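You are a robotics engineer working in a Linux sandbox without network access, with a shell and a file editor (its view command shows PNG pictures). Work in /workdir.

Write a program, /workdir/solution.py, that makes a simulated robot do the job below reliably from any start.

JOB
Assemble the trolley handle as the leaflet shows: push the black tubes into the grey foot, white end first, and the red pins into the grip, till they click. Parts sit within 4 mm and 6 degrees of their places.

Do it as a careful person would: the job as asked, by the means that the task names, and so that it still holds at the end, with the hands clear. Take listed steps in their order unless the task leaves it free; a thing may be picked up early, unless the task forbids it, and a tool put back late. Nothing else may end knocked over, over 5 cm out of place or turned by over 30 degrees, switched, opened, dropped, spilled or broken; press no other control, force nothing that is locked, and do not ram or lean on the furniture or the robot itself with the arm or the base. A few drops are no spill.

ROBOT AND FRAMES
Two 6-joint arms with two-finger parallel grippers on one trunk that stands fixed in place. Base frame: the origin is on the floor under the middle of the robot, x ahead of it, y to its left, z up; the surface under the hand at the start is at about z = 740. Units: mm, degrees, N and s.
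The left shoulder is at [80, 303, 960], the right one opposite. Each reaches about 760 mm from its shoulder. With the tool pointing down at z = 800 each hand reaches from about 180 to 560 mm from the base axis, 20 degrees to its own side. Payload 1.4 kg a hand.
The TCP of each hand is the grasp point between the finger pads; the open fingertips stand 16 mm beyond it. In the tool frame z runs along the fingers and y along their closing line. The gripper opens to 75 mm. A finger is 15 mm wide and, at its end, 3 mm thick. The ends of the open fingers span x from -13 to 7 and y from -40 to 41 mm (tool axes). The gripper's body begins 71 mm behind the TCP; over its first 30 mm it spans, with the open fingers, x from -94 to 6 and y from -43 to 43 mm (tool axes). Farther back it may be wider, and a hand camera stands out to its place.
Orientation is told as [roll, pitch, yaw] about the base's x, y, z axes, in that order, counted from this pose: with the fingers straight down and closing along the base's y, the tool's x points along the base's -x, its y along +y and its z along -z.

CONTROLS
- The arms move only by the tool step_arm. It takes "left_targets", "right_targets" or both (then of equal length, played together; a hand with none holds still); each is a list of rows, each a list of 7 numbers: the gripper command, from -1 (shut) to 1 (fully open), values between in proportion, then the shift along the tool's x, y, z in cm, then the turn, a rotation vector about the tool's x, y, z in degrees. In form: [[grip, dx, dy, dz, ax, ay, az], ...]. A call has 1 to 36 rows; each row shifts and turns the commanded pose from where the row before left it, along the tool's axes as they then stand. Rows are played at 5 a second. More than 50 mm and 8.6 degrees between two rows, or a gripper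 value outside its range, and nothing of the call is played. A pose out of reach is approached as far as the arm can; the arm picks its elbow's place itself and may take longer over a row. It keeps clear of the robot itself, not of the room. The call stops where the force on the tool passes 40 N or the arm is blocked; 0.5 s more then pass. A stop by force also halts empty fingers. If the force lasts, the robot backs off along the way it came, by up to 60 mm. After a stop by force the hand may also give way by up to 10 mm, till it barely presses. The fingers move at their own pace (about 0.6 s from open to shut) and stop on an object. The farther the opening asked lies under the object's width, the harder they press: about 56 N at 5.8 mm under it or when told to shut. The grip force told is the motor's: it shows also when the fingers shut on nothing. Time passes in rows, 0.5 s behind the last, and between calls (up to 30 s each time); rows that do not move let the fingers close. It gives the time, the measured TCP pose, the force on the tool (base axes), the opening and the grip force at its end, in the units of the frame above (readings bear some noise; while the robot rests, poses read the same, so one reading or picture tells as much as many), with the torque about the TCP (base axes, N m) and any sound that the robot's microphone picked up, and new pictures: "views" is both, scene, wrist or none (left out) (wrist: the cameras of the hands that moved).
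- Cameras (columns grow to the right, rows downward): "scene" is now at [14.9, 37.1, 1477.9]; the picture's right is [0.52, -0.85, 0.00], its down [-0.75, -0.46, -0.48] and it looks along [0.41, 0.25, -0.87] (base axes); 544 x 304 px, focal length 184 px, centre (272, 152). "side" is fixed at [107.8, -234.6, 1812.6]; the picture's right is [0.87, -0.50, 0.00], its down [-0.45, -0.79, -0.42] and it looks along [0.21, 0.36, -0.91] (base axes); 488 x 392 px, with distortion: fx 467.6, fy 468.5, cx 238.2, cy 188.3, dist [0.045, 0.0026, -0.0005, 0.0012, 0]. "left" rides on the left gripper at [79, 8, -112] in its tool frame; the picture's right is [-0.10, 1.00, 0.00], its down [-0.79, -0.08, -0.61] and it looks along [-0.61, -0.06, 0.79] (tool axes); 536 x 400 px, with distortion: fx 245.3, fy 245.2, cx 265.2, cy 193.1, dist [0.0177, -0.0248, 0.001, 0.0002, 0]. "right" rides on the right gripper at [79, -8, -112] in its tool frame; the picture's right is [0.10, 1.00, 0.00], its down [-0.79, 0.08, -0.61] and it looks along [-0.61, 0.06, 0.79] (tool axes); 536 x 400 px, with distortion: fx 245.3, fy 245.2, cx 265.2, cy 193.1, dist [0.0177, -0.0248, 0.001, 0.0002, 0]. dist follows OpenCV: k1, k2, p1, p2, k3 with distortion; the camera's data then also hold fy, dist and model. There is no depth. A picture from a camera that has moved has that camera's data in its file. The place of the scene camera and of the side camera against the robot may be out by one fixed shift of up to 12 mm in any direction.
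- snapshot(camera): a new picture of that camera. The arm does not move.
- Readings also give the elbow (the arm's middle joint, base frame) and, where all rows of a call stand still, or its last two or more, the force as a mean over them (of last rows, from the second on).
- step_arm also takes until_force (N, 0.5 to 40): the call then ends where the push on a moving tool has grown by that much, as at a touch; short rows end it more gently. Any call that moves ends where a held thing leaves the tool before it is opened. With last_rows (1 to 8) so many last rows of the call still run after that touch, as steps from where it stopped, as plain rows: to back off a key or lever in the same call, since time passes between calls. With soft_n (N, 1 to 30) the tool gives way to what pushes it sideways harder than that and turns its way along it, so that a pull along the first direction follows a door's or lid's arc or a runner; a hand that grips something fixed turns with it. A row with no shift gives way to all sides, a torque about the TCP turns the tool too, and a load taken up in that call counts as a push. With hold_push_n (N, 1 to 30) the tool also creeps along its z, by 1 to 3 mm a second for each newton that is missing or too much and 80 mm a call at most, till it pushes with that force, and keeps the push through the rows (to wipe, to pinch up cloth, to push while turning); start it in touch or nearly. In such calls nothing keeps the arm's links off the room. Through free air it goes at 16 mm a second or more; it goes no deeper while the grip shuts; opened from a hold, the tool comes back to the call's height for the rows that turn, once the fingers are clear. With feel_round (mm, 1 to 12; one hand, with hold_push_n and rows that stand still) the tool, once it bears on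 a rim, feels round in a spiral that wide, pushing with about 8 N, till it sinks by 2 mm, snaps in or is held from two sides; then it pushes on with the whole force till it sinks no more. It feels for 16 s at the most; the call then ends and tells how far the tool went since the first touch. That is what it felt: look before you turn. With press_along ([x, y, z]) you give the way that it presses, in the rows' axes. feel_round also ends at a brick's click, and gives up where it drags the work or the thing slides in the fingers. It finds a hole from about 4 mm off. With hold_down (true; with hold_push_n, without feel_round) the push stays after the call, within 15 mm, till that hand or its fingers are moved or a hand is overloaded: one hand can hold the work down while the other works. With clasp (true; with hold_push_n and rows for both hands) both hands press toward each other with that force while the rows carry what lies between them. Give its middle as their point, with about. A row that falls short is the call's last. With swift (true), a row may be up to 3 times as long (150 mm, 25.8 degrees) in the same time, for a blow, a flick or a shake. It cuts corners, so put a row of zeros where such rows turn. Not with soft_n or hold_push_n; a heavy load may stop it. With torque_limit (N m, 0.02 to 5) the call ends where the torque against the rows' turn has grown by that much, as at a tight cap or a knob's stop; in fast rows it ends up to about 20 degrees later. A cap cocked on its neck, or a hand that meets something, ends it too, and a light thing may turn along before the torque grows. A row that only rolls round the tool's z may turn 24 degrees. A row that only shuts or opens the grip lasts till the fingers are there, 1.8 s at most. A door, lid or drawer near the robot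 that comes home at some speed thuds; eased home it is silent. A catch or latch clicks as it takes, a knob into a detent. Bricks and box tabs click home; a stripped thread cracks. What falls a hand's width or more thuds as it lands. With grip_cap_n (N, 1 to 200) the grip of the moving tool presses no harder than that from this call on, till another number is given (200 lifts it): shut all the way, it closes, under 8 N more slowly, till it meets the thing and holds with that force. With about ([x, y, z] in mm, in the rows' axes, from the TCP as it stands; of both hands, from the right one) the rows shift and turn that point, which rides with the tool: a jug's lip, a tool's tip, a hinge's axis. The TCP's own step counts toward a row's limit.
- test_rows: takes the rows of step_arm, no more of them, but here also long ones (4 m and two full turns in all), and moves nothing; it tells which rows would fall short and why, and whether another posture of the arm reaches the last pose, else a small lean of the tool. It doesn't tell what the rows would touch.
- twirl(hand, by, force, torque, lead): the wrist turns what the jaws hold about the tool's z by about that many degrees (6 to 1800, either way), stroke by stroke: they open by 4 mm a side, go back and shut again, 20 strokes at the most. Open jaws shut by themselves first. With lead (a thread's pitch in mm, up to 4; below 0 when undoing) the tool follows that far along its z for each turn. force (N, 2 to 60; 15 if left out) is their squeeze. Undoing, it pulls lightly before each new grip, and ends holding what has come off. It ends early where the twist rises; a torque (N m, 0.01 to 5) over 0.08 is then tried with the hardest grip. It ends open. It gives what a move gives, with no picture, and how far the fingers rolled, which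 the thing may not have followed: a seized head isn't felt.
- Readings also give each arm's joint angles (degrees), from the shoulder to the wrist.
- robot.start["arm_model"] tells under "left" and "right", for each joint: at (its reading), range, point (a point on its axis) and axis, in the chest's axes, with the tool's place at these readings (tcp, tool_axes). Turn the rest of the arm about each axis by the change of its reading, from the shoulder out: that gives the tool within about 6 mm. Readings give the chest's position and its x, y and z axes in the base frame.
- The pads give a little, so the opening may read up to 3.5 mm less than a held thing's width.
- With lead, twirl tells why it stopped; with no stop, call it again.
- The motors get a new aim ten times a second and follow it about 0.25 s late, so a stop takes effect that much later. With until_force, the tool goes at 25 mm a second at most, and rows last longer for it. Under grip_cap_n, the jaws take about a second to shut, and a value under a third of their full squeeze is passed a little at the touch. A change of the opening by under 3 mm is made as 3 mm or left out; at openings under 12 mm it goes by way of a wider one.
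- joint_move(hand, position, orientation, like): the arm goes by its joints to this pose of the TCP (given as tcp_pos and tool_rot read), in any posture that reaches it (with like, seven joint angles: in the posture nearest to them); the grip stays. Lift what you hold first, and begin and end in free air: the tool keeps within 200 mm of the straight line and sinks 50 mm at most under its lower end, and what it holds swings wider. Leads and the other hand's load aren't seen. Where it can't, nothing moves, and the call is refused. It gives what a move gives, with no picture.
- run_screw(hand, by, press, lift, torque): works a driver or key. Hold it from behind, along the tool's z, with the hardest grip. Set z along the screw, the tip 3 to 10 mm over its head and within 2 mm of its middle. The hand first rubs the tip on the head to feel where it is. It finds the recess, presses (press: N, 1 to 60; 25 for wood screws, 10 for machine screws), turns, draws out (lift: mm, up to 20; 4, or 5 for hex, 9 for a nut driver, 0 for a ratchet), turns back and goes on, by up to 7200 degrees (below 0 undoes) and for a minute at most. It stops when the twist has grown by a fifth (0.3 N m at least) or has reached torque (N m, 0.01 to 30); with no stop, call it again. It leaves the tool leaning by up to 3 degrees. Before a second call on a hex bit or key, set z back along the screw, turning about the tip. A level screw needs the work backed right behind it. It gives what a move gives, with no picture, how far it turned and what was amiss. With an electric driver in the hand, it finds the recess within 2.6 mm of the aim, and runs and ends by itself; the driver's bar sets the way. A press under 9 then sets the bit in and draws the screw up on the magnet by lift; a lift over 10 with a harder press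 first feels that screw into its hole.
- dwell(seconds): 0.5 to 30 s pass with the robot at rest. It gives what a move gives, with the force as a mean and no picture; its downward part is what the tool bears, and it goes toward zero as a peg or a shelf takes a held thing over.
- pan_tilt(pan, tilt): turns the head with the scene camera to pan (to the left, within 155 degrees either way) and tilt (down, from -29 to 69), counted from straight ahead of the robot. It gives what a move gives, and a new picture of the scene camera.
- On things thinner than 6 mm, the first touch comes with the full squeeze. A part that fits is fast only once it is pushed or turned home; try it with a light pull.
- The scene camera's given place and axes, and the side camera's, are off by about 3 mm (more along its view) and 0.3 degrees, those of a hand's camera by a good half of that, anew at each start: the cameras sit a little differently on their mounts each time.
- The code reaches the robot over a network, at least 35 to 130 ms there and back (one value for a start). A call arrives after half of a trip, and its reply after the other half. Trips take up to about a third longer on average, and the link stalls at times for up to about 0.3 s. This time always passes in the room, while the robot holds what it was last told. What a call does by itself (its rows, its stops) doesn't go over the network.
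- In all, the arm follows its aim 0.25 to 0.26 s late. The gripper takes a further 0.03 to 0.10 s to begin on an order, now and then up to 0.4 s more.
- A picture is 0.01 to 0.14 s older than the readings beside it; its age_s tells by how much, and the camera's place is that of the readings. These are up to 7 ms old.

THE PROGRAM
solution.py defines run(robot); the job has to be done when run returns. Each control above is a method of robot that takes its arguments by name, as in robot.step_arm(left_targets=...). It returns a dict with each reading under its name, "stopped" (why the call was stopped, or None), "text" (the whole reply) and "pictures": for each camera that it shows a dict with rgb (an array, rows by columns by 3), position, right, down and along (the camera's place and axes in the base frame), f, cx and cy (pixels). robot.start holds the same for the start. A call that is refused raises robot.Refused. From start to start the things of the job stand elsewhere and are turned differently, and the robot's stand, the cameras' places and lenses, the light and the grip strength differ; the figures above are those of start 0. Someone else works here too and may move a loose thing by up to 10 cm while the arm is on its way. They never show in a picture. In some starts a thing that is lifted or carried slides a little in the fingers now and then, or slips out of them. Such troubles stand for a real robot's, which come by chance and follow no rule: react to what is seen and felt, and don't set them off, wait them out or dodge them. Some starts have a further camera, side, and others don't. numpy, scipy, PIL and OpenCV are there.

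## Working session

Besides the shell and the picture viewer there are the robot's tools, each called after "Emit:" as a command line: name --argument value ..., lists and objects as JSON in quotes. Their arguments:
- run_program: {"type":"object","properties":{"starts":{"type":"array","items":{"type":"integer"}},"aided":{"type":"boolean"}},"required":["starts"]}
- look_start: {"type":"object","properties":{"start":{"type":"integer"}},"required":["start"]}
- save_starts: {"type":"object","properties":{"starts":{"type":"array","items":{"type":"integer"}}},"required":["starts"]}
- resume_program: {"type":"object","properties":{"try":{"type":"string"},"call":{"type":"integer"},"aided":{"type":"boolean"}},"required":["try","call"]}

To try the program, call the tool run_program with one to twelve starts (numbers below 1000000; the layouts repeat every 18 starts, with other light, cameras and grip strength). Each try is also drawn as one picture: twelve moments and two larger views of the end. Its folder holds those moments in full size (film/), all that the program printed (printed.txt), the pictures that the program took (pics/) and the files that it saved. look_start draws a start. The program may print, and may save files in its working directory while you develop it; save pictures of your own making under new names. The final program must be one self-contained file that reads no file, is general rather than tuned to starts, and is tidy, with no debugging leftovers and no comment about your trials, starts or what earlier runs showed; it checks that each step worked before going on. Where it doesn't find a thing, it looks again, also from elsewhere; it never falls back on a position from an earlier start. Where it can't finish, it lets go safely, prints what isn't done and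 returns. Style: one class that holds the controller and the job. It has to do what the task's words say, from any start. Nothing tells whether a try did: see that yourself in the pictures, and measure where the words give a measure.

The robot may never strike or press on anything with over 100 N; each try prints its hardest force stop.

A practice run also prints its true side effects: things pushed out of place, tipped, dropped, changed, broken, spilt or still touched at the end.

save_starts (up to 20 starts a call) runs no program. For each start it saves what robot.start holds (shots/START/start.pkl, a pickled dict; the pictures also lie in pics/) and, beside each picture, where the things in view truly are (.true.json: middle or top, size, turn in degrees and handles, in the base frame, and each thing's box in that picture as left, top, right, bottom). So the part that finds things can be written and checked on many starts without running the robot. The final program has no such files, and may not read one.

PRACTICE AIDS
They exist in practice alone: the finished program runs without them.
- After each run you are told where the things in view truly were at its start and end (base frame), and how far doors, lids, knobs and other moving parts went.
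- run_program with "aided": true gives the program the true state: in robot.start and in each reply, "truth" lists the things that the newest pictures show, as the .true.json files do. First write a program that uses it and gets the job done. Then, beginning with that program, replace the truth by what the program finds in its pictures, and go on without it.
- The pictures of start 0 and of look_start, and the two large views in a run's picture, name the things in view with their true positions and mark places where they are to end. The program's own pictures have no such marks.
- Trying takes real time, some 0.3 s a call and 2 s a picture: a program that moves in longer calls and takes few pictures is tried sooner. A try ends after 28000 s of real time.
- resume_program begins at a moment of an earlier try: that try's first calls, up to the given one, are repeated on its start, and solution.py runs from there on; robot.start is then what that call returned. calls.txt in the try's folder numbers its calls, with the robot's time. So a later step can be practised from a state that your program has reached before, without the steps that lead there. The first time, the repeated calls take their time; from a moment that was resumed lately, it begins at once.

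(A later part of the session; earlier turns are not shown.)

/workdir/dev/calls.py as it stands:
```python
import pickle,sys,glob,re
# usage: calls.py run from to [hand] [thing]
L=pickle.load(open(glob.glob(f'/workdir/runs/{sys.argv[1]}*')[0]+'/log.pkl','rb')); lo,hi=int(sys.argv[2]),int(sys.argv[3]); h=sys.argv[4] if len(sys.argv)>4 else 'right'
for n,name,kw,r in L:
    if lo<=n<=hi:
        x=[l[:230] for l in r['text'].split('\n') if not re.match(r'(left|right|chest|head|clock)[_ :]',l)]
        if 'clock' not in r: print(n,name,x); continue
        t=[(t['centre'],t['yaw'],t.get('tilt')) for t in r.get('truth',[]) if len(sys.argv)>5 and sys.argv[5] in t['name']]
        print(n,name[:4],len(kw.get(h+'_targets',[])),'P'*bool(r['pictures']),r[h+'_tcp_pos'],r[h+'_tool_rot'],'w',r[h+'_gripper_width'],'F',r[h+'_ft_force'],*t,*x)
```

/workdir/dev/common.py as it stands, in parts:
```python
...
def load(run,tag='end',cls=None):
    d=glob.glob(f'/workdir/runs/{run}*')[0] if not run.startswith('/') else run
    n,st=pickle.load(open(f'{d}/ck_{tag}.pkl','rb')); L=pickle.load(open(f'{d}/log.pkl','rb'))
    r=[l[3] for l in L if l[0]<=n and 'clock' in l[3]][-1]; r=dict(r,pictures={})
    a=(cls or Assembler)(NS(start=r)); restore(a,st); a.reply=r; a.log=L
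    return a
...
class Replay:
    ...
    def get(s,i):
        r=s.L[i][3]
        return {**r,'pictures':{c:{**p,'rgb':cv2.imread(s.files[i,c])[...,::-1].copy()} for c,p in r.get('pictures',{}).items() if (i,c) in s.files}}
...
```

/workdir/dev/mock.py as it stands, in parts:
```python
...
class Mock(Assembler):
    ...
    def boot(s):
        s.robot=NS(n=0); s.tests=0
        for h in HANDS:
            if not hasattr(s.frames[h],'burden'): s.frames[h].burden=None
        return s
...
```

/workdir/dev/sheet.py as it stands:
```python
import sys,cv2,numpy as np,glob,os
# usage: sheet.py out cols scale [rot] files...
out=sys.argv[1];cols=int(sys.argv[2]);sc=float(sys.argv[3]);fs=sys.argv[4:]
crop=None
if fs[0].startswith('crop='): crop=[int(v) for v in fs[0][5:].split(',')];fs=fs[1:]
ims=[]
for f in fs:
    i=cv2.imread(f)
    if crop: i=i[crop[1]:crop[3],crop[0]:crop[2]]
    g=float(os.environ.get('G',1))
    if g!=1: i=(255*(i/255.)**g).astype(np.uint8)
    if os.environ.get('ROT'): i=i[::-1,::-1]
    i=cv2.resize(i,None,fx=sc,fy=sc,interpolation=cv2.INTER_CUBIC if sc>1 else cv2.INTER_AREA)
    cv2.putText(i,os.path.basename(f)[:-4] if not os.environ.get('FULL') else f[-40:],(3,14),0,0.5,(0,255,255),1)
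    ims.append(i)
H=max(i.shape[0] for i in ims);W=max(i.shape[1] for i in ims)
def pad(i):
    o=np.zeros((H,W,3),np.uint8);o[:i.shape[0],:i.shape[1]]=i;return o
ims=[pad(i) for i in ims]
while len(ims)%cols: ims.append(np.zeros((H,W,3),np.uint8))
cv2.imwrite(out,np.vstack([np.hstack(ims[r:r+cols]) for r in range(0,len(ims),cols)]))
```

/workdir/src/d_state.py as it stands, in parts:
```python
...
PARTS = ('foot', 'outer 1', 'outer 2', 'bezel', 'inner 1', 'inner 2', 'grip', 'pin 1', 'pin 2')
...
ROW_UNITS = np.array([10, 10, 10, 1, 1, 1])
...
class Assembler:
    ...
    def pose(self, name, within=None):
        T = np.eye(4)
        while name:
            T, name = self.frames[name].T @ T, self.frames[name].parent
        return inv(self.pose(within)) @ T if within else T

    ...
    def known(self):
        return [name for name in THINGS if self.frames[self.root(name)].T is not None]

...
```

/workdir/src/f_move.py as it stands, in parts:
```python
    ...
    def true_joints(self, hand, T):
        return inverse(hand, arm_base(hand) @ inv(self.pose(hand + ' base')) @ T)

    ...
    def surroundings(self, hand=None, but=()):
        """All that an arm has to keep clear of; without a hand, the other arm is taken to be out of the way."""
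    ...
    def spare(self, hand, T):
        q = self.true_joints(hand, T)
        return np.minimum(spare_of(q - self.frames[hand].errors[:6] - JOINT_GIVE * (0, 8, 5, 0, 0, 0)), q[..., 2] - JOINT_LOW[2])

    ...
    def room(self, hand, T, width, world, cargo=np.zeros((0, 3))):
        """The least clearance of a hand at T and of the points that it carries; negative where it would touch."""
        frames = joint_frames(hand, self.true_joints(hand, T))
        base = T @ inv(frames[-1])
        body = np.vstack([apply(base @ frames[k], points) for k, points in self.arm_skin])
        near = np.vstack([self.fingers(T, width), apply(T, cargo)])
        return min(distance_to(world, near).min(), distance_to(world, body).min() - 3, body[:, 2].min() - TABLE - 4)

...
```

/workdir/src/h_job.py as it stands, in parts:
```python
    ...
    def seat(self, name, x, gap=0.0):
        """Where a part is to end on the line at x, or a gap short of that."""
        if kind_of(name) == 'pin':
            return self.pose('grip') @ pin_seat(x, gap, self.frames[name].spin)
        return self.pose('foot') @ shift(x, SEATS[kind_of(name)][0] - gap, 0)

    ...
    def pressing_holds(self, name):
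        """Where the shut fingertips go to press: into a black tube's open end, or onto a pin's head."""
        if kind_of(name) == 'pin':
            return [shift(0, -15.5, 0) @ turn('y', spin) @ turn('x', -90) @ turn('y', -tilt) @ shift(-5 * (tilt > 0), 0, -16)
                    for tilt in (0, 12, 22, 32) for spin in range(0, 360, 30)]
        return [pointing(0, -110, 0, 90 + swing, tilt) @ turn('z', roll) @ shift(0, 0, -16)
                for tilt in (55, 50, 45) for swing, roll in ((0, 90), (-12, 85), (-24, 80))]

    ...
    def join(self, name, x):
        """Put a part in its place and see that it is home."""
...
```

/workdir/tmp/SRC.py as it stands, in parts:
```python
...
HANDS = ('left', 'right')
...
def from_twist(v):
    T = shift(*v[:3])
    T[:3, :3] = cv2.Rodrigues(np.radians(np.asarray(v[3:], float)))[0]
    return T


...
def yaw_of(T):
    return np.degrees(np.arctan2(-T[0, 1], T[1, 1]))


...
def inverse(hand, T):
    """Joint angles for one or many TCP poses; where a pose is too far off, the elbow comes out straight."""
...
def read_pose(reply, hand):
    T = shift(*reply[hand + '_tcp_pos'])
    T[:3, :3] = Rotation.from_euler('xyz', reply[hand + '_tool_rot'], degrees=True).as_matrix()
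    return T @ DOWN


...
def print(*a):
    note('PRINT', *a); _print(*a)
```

View /workdir/tmp/v.png

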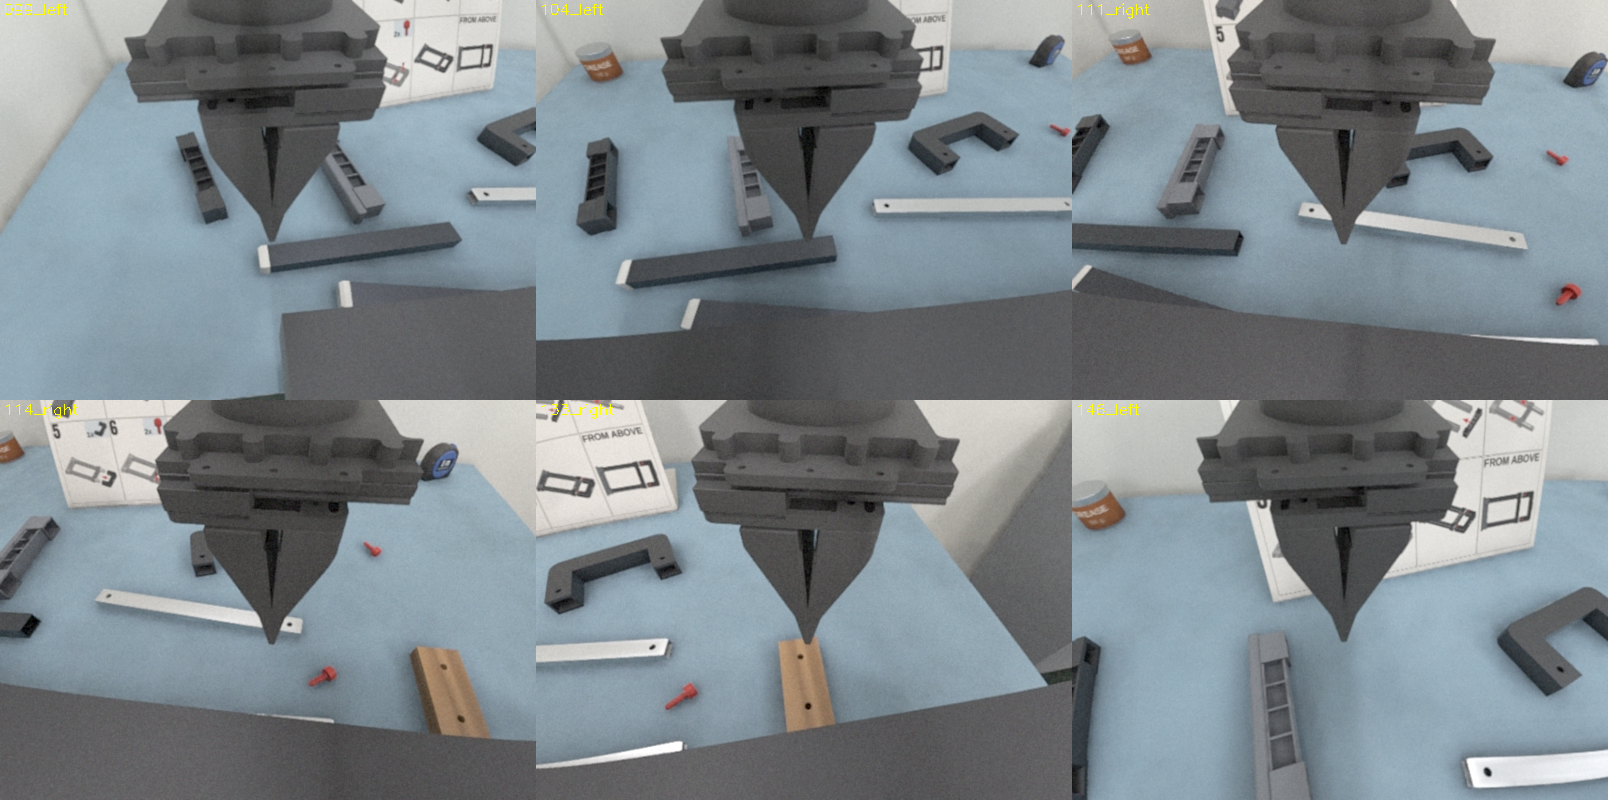

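```bash
cd /workdir && cat > tmp/t15.py <<'E'
exec(open('/workdir/dev/mock.py').read())
a=load('033_start15','end',Mock).boot()
for n in a.known(): print(n,a.pose(n)[:3,3],round(yaw_of(a.pose(n))),a.frames[n].line,a.frames[n].parent)
name='outer 1'; x=a.frames[name].line
world=a.surroundings('right',[name])
for G in a.pressing_holds(name):
    T=a.seat(name,x)@G
    print(a.spare('right',a.pose(name)@G).round(1), a.room('right',T,0,world).round(1), a.true_joints('right',T), a.room('right',T,0,a.surroundings(None,[name])).round(1), a.room('right',T,0,a.surroundings('right',PARTS)).round(1))
print([ (f.min(0),f.max(0)) for f in a.fixtures])
E
python3 tmp/t15.py; ls runs/033_start15/film
```

```text
foot [437.7 169.7 753. ] 10 None left
outer 1 [522.3  71.  752.8] 10 65.0 foot
outer 2 [392.1  53.  752.9] 10 -65.0 foot
bezel [440.2 532.3 753.1] 1 None None
inner 1 [322.7 -40.  746.4] -1 None None
inner 2 [267.3  20.  746.5] -5 None None
grip [ 470.2 -439.3  753.1] 10 None None
pin 1 [ 428.1 -307.9  747.5] -135 None None
pin 2 [ 371.6 -186.9  748. ] 23 None None
block [ 287.5 -262.8  749.9] 0 None None
10.1 -33.1 [13.  83.1 36.2 57.2 34.7  5.6] -33.1 -33.1
28.2 -19.2 [12.8 67.  70.3 23.5 37.3 20.2] -19.2 -19.2
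33.8 -3.4 [13.4 58.9 89.1 -0.6 43.1 32.6] -3.4 -3.4
11.1 -33.6 [14.1 81.4 36.8 57.9 39.8  6.6] -33.6 -33.6
33.1 -21.3 [13.9 66.4 68.1 28.3 42.2 19.3] -21.3 -21.3
38.2 -7.3 [14.5 58.2 86.2  6.8 47.4 30.6] -7.3 -7.3
11.1 -34.1 [15.2 80.2 36.5 59.1 44.8  7.6] -34.1 -34.1
38.1 -23.5 [15.1 66.1 65.6 32.9 47.1 18.8] -23.5 -23.5
42.6 -11.3 [15.6 58.  82.8 13.8 51.7 29.2] -11.3 -11.3
[(array([792.5, 645. , 740. ]), array([857.5, 715. , 810. ])), (array([ 557.5, -215. ,  740. ]), array([ 885. ,  327.5, 1010. ]))]
00_0s.png
01_24s.png
02_54s.png
03_76s.png
04_100s.png
05_127s.png
06_172s.png
07_219s.png
08_272s.png
09_344s.png
10_452s.png
11_539s.png
```

```bash
cd /workdir && ls runs | grep 'start17'; ls runs/00[89]_start17/pics | grep scene; python3 dev/sheet.py tmp/v.png 2 1.6 $(ls runs/00[89]_start17/pics/*scene.png | head -2) shots/17/pics/000_side.png shots/17/pics/000_left.png 2>&1 | tail -1
```

```text
003_start17
009_start17
000_scene.json
000_scene.png
003_scene.json
003_scene.png
```

View /workdir/tmp/v.png

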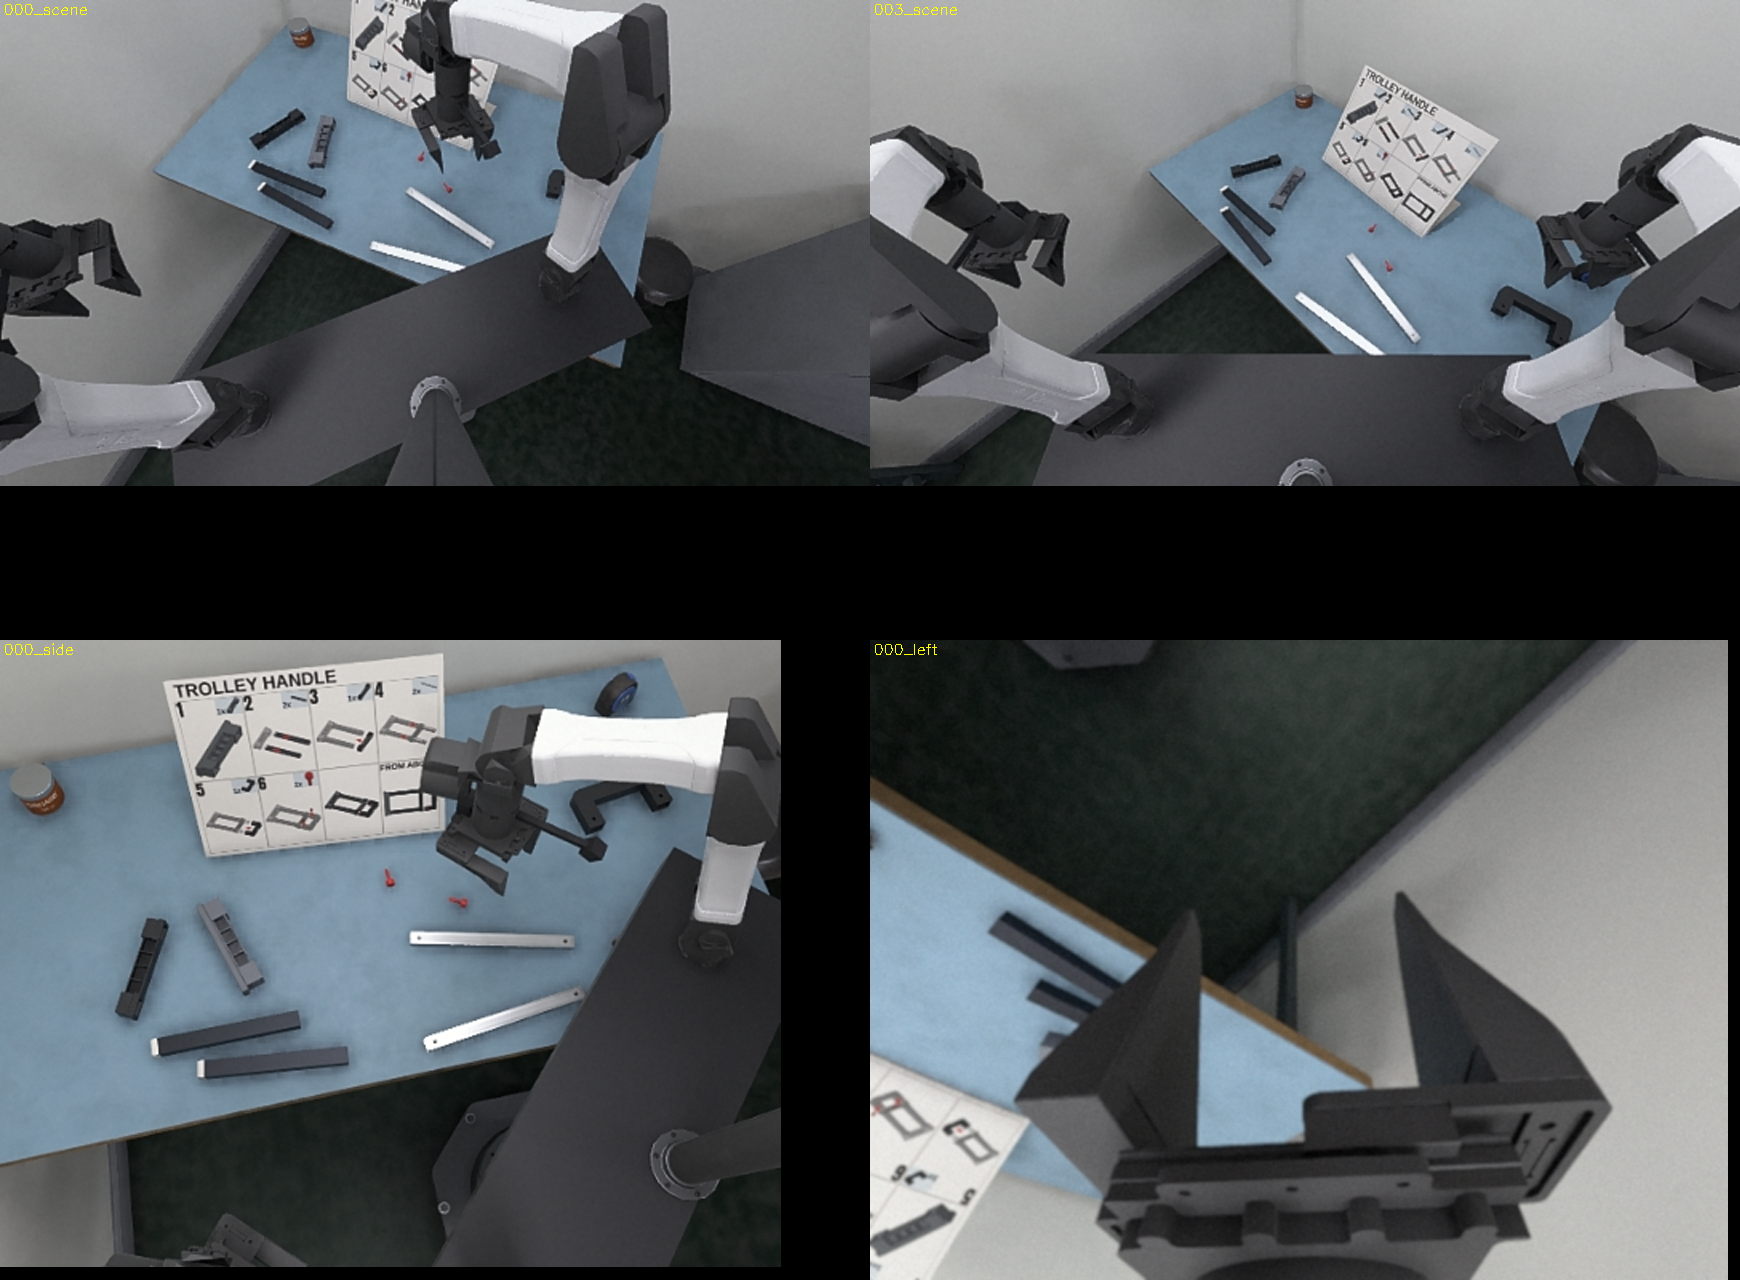

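```bash
cd /workdir && cat > dev/stops.py <<'E'
import pickle,glob,sys,re
for d in sorted(glob.glob(f'/workdir/runs/{sys.argv[1]}*')):
    try: L=pickle.load(open(d+'/log.pkl','rb'))
    except Exception: continue
    for n,name,kw,r in L:
        if name=='test_rows': continue
        m=[l for l in r['text'].split('\n') if 'out of reach' in l or 'stopped' in l or 'thud' in l]
        if m:
            h='left' if 'left' in m[0][:40] else 'right'
            print(d[-11:],n,len(kw.get(h+'_targets',[])),r[h+'_tcp_pos'],r[h+'_tool_rot'],'snap'*('snap' in r['text']),re.sub(r'approached as far as the arm can: |\(the readings.*|; the commanded.*','',' '.join(m))[:170])
E
python3 dev/stops.py 032; python3 dev/stops.py 033 | grep -v start10
```

```text
/032_start0 180 6 [228.7, 155.9, 819.6] [2.9, -37.9, 85.6]  right hand out of reach, row 2 (row 2: the arm would meet the robot's body; short by 9.0 mm and 0.0 degrees)
/032_start0 443 7 [223.8, -55.2, 814.8] [3.7, -37.2, 89.6]  right hand out of reach, row 2 (row 2: the arm would meet the robot's body; short by 8.0 mm and 0.0 degrees)
/032_start0 450 7 [225.1, -53.7, 814.7] [3.5, -37.1, 89.7]  right hand out of reach, row 2 (row 2: the arm would meet the robot's body; short by 7.0 mm and 0.0 degrees)
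/032_start0 457 7 [225.5, -52.3, 810.9] [3.1, -37.6, 90.2]  right hand out of reach, row 2 (row 2: the arm would meet the robot's body; short by 4.0 mm and 0.0 degrees)
/032_start0 464 7 [224.2, -53.6, 810.1] [3.6, -37.5, 89.9]  right hand out of reach, row 2 (row 2: the arm would meet the robot's body; short by 4.0 mm and 0.0 degrees)
/032_start0 473 7 [224.4, -53.8, 817.2] [3.5, -37.4, 89.5]  right hand out of reach, row 2 (row 2: the arm would meet the robot's body; short by 8.0 mm and 0.0 degrees)
/032_start0 480 7 [223.8, -52.3, 817.9] [3.3, -37.8, 90.3]  right hand out of reach, row 1 (row 1: the arm would meet the robot's body; short by 4.0 mm and 0.0 degrees)
/032_start2 487 9 [556.6, -18.1, 773.3] [-4.8, -23.8, 96.8]  right hand out of reach, row 1 (row 1: the arm can't take that pose from this posture; short by 4.0 mm and 1.0 degrees)
/032_start8 643 14 [337.6, 57.8, 796.0] [3.3, 0.3, 7.0] snap stopped in row 7 (right hand): the force on the tool passed its limit at 40 N 
/032_start9 442 7 [424.7, -402.5, 799.0] [3.4, -34.3, 53.3]  stopped in row 6 (right hand): the held thing left the tool
/032_start9 619 7 [507.0, -172.1, 800.6] [-3.5, -33.3, 15.9]  stopped in row 6 (right hand): the held thing left the tool
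/033_start0 405 7 [221.4, -21.1, 820.4] [1.8, -19.7, 91.0]  right hand out of reach, row 2 (row 2: the arm would meet the robot's body; short by 8.0 mm and 0.0 degrees)
/033_start0 412 7 [224.5, -52.9, 817.2] [3.1, -37.8, 89.9]  right hand out of reach, row 2 (row 2: the arm would meet the robot's body; short by 7.0 mm and 0.0 degrees)
/033_start0 419 7 [224.1, -49.5, 812.7] [1.9, -19.7, 90.9]  right hand out of reach, row 2 (row 2: the arm would meet the robot's body; short by 3.0 mm and 0.0 degrees)
/033_start0 577 11 [508.4, -40.5, 792.3] [1.6, -21.8, 72.4] snap stopped in row 6 (right hand): the force on the tool passed its limit at 40 N 
/033_start0 604 21 [251.4, -388.2, 817.4] [-3.4, 20.6, -116.1]  right hand out of reach, row 15 (row 15: the arm would meet the robot's body; short by 5.0 mm and 2.0 degrees)
033_start13 278 7 [450.5, 25.6, 813.7] [1.0, -38.9, 81.0]  stopped in row 7 (right hand): the held thing left the tool
033_start14 680 11 [333.2, 78.1, 795.6] [1.3, -1.5, -4.4] snap stopped in row 6 (right hand): the force on the tool passed its limit at 40 N 
033_start15 91 6 [230.1, 233.4, 826.2] [3.7, -43.5, 82.8]  right hand out of reach, row 3 (row 3: the arm would meet the robot's body; short by 12.0 mm and 0.0 degrees)
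033_start15 100 6 [229.8, 253.4, 825.8] [3.9, -43.5, 82.7]  right hand out of reach, row 3 (row 3: the arm would meet the robot's body; short by 12.0 mm and 0.0 degrees)
033_start15 233 7 [459.2, -89.9, 816.7] [-2.6, -40.9, 99.5]  stopped in row 7 (right hand): the held thing left the tool
/033_start7 97 23 [208.8, -258.4, 892.8] [-2.0, -0.6, 2.7]  right hand out of reach, row 22 (row 22: the arm would meet the robot's body; short by 5.0 mm and 0.0 degrees)
```

```bash
cd /workdir && cat > tmp/t0.py <<'E'
exec(open('/workdir/dev/common.py').read())
run,lo,hi=sys.argv[1],int(sys.argv[2]),int(sys.argv[3])
L=pickle.load(open(f'/workdir/runs/{run}/log.pkl','rb'))
cmd={h:read_pose(L[0][3],h) for h in HANDS}
for n,name,kw,r in L[1:]:
    for h in HANDS:
        rows=kw.get(h+'_targets')
        if name=='joint_move' and kw['hand']==h: cmd[h]=read_pose({h+'_tcp_pos':kw['position'],h+'_tool_rot':kw['orientation']},h)
        if not rows: continue
        T=cmd[h]; P=[]
        for row in rows: T=T@from_twist(np.array(row[1:])*ROW_UNITS); P.append(T)
        if lo<=n<=hi and h=='right':
            print(n,name,'grip',rows[0][0],[l[-90:] for l in r['text'].split('\n') if 'short' in l or 'every' in l])
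            for T in P[-7:]: print('    ',T[:3,3],inverse(h,T))
        if name=='step_arm': cmd[h]=T if not ('out of reach' in r['text'] or r['stopped']) else read_pose(r,h)
E
python3 tmp/t0.py 033_start0 398 405
```

```text
398 test_rows grip -0.06666666666666665 ['every row is in reach']
     [331.5 -31.6 822.2] [ 42.8  27.6 106.6  33.   75.6 -42.3]
     [329.9 -18.5 820.4] [ 44.1  29.4 104.3  33.9  74.5 -45.5]
     [215.8 -19.3 821.5] [ 58.8  15.1 125.4  23.6  78.1 -30.8]
     [215.6 -19.1 806.3] [ 58.8  17.3 126.7  20.   78.1 -30.8]
     [215.3 -18.9 791.2] [ 58.9  19.7 127.9  16.5  78.1 -30.7]
     [215.1 -18.7 776.1] [ 58.9  22.3 128.8  12.9  78.1 -30.6]
     [214.8 -18.5 761. ] [ 59.   25.1 129.5   9.4  78.1 -30.6]
401 test_rows grip -0.06666666666666665 ['every row is in reach']
     [331.6 -31.7 822.2] [ 42.8  27.6 106.6  33.   75.6 -42.3]
     [329.9 -18.6 820.4] [ 44.1  29.4 104.4  33.9  74.5 -45.5]
     [215.9 -19.4 821.4] [ 58.7  15.1 125.4  23.6  78.1 -30.8]
     [215.6 -19.2 806.3] [ 58.8  17.3 126.7  20.   78.1 -30.8]
     [215.3 -19.  791.2] [ 58.9  19.7 127.9  16.5  78.1 -30.7]
     [215.1 -18.8 776.1] [ 58.9  22.3 128.8  12.9  78.1 -30.6]
     [214.8 -18.6 761. ] [ 59.   25.1 129.6   9.4  78.1 -30.6]
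402 test_rows grip 1.0 ['every row is in reach']
     [302.1 -31.1 820.4] [ 48.4  29.2 104.4  37.9  86.  -18.5]
     [281.4 -27.9 820.5] [ 50.8  25.2 110.5  33.6  84.2 -22.1]
     [262.1 -25.1 820.7] [ 53.1  21.8 115.6  30.1  82.4 -25.3]
     [245.5 -22.6 820.8] [ 55.1  19.2 119.6  27.3  80.6 -28. ]
     [232.8 -20.7 821. ] [ 56.5  17.3 122.3  25.5  79.1 -30.1]
     [224.9 -19.5 821.1] [ 57.5  16.2 123.9  24.4  78.2 -31.3]
     [222.2 -19.1 821.1] [ 57.8  15.9 124.4  24.   77.8 -31.8]
403 step_arm grip 1.0 []
     [280.4 -26.4 823.9] [ 51.   24.4 110.9  33.4  83.9 -22.3]
     [261.  -23.7 823.8] [ 53.3  21.1 116.   29.8  82.  -25.5]
     [244.4 -21.3 823.7] [ 55.2  18.4 119.9  27.1  80.3 -28.2]
     [231.6 -19.5 823.7] [ 56.7  16.6 122.7  25.2  78.8 -30.3]
     [223.5 -18.3 823.7] [ 57.7  15.5 124.3  24.1  77.8 -31.5]
     [220.8 -18.  823.7] [ 58.   15.1 124.8  23.8  77.5 -32. ]
     [220.8 -18.  823.7] [ 58.   15.1 124.8  23.8  77.5 -32. ]
404 step_arm grip 1.0 []
     [220.8 -18.  823.7] [ 58.   15.1 124.8  23.8  77.5 -32. ]
405 step_arm grip 0.14666666666666672 ["m can: row 2 (row 2: the arm would meet the robot's body; short by 8.0 mm and 0.0 degrees)"]
     [219.3 -21.3 815.4] [ 57.9  16.4 125.2  23.1  77.6 -31.8]
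     [219.  -21.1 807.5] [ 58.   17.6 125.9  21.3  77.6 -31.8]
     [218.7 -20.6 796.6] [ 58.   19.3 126.7  18.8  77.5 -31.8]
     [218.4 -20.3 785.6] [ 58.1  21.1 127.5  16.2  77.5 -31.8]
     [218.1 -19.9 777.7] [ 58.2  22.5 127.9  14.4  77.5 -31.8]
     [218.  -19.8 774.7] [ 58.2  23.  128.1  13.7  77.5 -31.8]
     [218.  -19.8 774.7] [ 58.2  23.  128.1  13.7  77.5 -31.8]
```

```bash
cd /workdir && grep -n -A22 -B8 'force on the tool' runs/033_start14/notes.txt | cut -c1-220; python3 dev/calls.py 033_start14 676 702 right lock | grep -v test_rows | cut -c1-260 | head -24
```

```text
206-     true [ -67.6 -257.9   32. ] yaw -97.0 -3.0 z [769.0, 801.0] [740.0, 766.0] est [ -65.  -258.2   32.4] sd [0.3, 0.64, 0.84, 3.33, 0.51, 1.1]
207-shove 20 0 [659] off [-0.7 20.7  0.4] rot [-0.1  0.1 -0. ] FR [-1.0, -0.1, 0.7] FL [0.7, 0.4, -0.7] w 0.0 13.3
208-shove 14 0.3 [660] off [-0.6 16.5 -1. ] rot [-0.2 -0.   0.3] FR [-0.3, 0.0, 1.6] FL [0.9, 0.3, -1.0] w 0.0 13.3
209-shove 8 4 [661] off [-1.   9.8 -0.4] rot [-0.  -0.1  0.3] FR [-2.8, -0.7, -0.4] FL [0.6, 0.5, -0.3] w 0.0 13.3
210-     true [ -66.6 -256.8   15. ] yaw -96.0 -3.0 z [752.0, 783.0] [740.0, 766.0] est [ -64.8 -257.6   15.2] sd [0.35, 0.68, 0.86, 3.42, 0.55, 1.09]
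211-[662 1056s] slide pin 1 -65.0 6
212-[662 1056s] release right
213-[667 1068s] snap_home pin 1 -65.0
214:PRINT Trouble: stopped in row 6 (right hand): the force on the tool passed its limit at 40 N (the readings are from after the stop); the commanded pose is now the measured one
215-[680 1086s] recover
216-[680 1086s] release right
217-[682 1089s] set_command right
218-[683 1090s] search
219-[683 1090s] join pin 1 -65.0
220-review pin 1 6.6
221-     true [ -66.6 -257.8    6. ] yaw -97.0 -3.0 z [744.0, 775.0] [740.0, 766.0] est [ -65.6 -257.8   12.5] sd [0.28, 2.25, 0.23, 0.15, 0.3, 0.15]
222-[686 1093s] snap_home pin 1 -65.0
223-press [699] 13 skew [ 0. -0.] stroke 3.9 tips [1.9 2.6 1. ] SNAP
224-CK 7pin call 701 t 1113.4
225-[701 1113s] inspect
226-[701 1113s] join bezel 0
227-review bezel 0.6
228-     true [  -2.6 -218.4    0. ] yaw -3.0 -3.0 z [740.0, 766.0] [740.0, 766.0] est [  -0.1 -218.7    0.1] sd [0.09, 0.31, 0.09, 0.06, 0.05, 0.04]
229-[704 1117s] join grip 0
230-review grip -0.0
231-     true [  -2.2 -283.5    0. ] yaw -94.0 -3.0 z [740.0, 766.0] [740.0, 766.0] est [  -0.3 -282.2    0.1] sd [0.11, 0.39, 0.12, 0.05, 0.06, 0.04]
232-[707 1121s] join pin 1 -65.0
233-review pin 1 -1.4
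234-     true [ -66.6 -257.8    6. ] yaw -97.0 -3.0 z [744.0, 775.0] [740.0, 766.0] est [ -65.3 -257.9    4.5] sd [0.17, 1.3, 0.17, 0.1, 0.1, 0.1]
235-[710 1124s] join pin 2 65.0
236-review pin 2 -0.1
676 step 2  [332.6, 76.2, 813.3] [1.0, -1.6, -4.2] w 0.0 F [-1.1, -1.6, -0.2] ([338.0, 68.0, 768.0], -96.0, 1) ([467.0, 59.0, 759.0], -64.0, 0) ([328.0, -265.0, 750.0], -90.0, 0)
677 step 2  [333.3, 77.6, 814.5] [1.3, -1.5, -4.2] w 0.0 F [-2.4, -2.2, -0.3] ([338.0, 68.0, 768.0], -96.0, 1) ([467.0, 59.0, 759.0], -64.0, 0) ([328.0, -265.0, 750.0], -90.0, 0)
678 step 1 P [333.3, 77.6, 814.6] [1.3, -1.6, -4.2] w 0.0 F [-1.3, -2.7, 0.6] ([338.0, 68.0, 768.0], -96.0, 1) ([467.0, 59.0, 759.0], -64.0, 0) ([328.0, -265.0, 750.0], -90.0, 0)
679 step 5  [334.3, 78.9, 804.0] [1.5, -1.7, -4.2] w 0.0 F [-0.1, 0.3, 0.6] ([338.0, 68.0, 768.0], -96.0, 1) ([467.0, 59.0, 759.0], -64.0, 0) ([328.0, -265.0, 750.0], -90.0, 0)
680 step 11  [333.2, 78.1, 795.6] [1.3, -1.5, -4.4] w 0.0 F [0.8, 1.1, 0.8] ([338.0, 67.0, 759.0], -97.0, 0) ([467.0, 59.0, 759.0], -64.0, 0) ([328.0, -265.0, 750.0], -90.0, 0) heard: snap stops so far: 1, the hardest at 40 N stopped in row 6 (right hand): the
681 step 3  [333.4, 78.1, 795.5] [1.3, -1.6, -4.3] w 0.0 F [-0.2, 0.0, -0.2] ([338.0, 67.0, 759.0], -97.0, 0) ([467.0, 59.0, 759.0], -64.0, 0) ([328.0, -265.0, 750.0], -90.0, 0) stops so far: 1, the hardest at 40 N
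682 step 9  [334.2, 76.2, 852.7] [1.0, -1.6, -4.4] w 0.0 F [0.0, 0.2, -1.4] ([338.0, 67.0, 759.0], -97.0, 0) ([467.0, 59.0, 759.0], -64.0, 0) ([328.0, -265.0, 750.0], -90.0, 0) stops so far: 1, the hardest at 40 N
683 join 0  [334.5, 76.6, 851.4] [1.1, -1.6, -4.4] w 0.0 F [0.6, 0.9, 0.6] ([338.0, 67.0, 759.0], -97.0, 0) ([467.0, 59.0, 759.0], -64.0, 0) ([328.0, -265.0, 750.0], -90.0, 0) stops so far: 1, the hardest at 40 N
685 step 6  [341.3, 87.2, 839.5] [0.4, -1.7, 13.9] w 0.0 F [-4.2, -5.1, 0.1] ([338.0, 67.0, 759.0], -97.0, 0) ([467.0, 59.0, 759.0], -64.0, 0) ([328.0, -265.0, 750.0], -90.0, 0) stops so far: 1, the hardest at 40 N
686 step 1 P [341.5, 87.4, 839.8] [0.4, -1.8, 13.9] w 0.0 F [-2.1, -2.3, -0.6] ([338.0, 67.0, 759.0], -97.0, 0) ([467.0, 59.0, 759.0], -64.0, 0) ([328.0, -265.0, 750.0], -90.0, 0) stops so far: 1, the hardest at 40 N
687 step 2  [341.5, 87.4, 839.8] [0.4, -1.8, 13.9] w 0.0 F [-1.4, -2.6, 0.0] ([338.0, 67.0, 759.0], -97.0, 0) ([467.0, 59.0, 759.0], -64.0, 0) ([328.0, -265.0, 750.0], -90.0, 0) stops so far: 1, the hardest at 40 N
689 step 6  [333.4, 77.1, 838.1] [1.1, -1.7, -4.0] w 0.0 F [1.7, 2.0, -0.4] ([338.0, 67.0, 759.0], -97.0, 0) ([467.0, 59.0, 759.0], -64.0, 0) ([328.0, -265.0, 750.0], -90.0, 0) stops so far: 1, the hardest at 40 N
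690 step 1 P [333.4, 77.0, 838.1] [1.1, -1.7, -4.0] w 0.0 F [0.7, 2.4, -0.2] ([338.0, 67.0, 759.0], -97.0, 0) ([467.0, 59.0, 759.0], -64.0, 0) ([328.0, -265.0, 750.0], -90.0, 0) stops so far: 1, the hardest at 40 N
691 step 7  [335.3, 76.3, 814.3] [1.2, -1.9, -4.5] w 0.0 F [-0.4, -0.9, -0.3] ([338.0, 67.0, 759.0], -97.0, 0) ([467.0, 59.0, 759.0], -64.0, 0) ([328.0, -265.0, 750.0], -90.0, 0) stops so far: 1, the hardest at 40 N
692 step 1 P [335.3, 76.3, 814.3] [1.2, -1.9, -4.5] w 0.0 F [0.5, -0.7, 0.0] ([338.0, 67.0, 759.0], -97.0, 0) ([467.0, 59.0, 759.0], -64.0, 0) ([328.0, -265.0, 750.0], -90.0, 0) stops so far: 1, the hardest at 40 N
693 step 3  [334.7, 75.6, 808.9] [1.1, -1.9, -4.5] w 0.0 F [-0.7, -0.3, 0.4] ([338.0, 67.0, 759.0], -97.0, 0) ([467.0, 59.0, 759.0], -64.0, 0) ([328.0, -265.0, 750.0], -90.0, 0) stops so far: 1, the hardest at 40 N
694 step 2  [334.3, 74.8, 808.8] [0.8, -1.7, -4.5] w 0.0 F [-1.4, -1.9, 0.5] ([338.0, 67.0, 759.0], -97.0, 0) ([467.0, 59.0, 759.0], -64.0, 0) ([328.0, -265.0, 750.0], -90.0, 0) stops so far: 1, the hardest at 40 N
695 step 2  [336.8, 77.8, 810.2] [1.5, -2.0, -4.6] w 0.0 F [0.5, 1.4, 0.7] ([338.0, 67.0, 759.0], -97.0, 0) ([467.0, 59.0, 759.0], -64.0, 0) ([328.0, -265.0, 750.0], -90.0, 0) stops so far: 1, the hardest at 40 N
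696 step 2  [335.2, 75.9, 809.1] [1.2, -1.8, -4.6] w 0.0 F [2.3, 3.7, 0.5] ([338.0, 67.0, 759.0], -97.0, 0) ([467.0, 59.0, 759.0], -64.0, 0) ([328.0, -265.0, 750.0], -90.0, 0) stops so far: 1, the hardest at 40 N
697 step 1 P [335.3, 75.8, 808.9] [1.1, -1.8, -4.6] w 0.0 F [1.3, 2.3, -0.4] ([338.0, 67.0, 759.0], -97.0, 0) ([467.0, 59.0, 759.0], -64.0, 0) ([328.0, -265.0, 750.0], -90.0, 0) stops so far: 1, the hardest at 40 N
698 step 5  [335.7, 76.2, 798.6] [1.2, -1.9, -4.8] w 0.0 F [-0.2, 0.1, 0.3] ([338.0, 67.0, 759.0], -97.0, 0) ([467.0, 59.0, 759.0], -64.0, 0) ([328.0, -265.0, 750.0], -90.0, 0) stops so far: 1, the hardest at 40 N
699 step 11  [334.5, 74.8, 795.7] [0.9, -1.5, -4.7] w 0.0 F [-0.1, 0.1, -1.9] ([338.0, 67.0, 759.0], -97.0, 0) ([467.0, 59.0, 759.0], -64.0, 0) ([328.0, -265.0, 750.0], -90.0, 0) stops so far: 1, the hardest at 40 N
700 step 6  [335.9, 76.2, 814.7] [1.1, -1.8, -4.6] w 0.0 F [-0.9, 0.0, -1.2] ([338.0, 67.0, 759.0], -97.0, 0) ([467.0, 59.0, 759.0], -64.0, 0) ([328.0, -265.0, 750.0], -90.0, 0) stops so far: 1, the hardest at 40 N
701 step 6  [336.3, 76.0, 845.7] [1.2, -1.8, -4.6] w 0.0 F [0.3, 0.3, -0.9] ([338.0, 67.0, 759.0], -97.0, 0) ([467.0, 59.0, 759.0], -64.0, 0) ([328.0, -265.0, 750.0], -90.0, 0) stops so far: 1, the hardest at 40 N
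```

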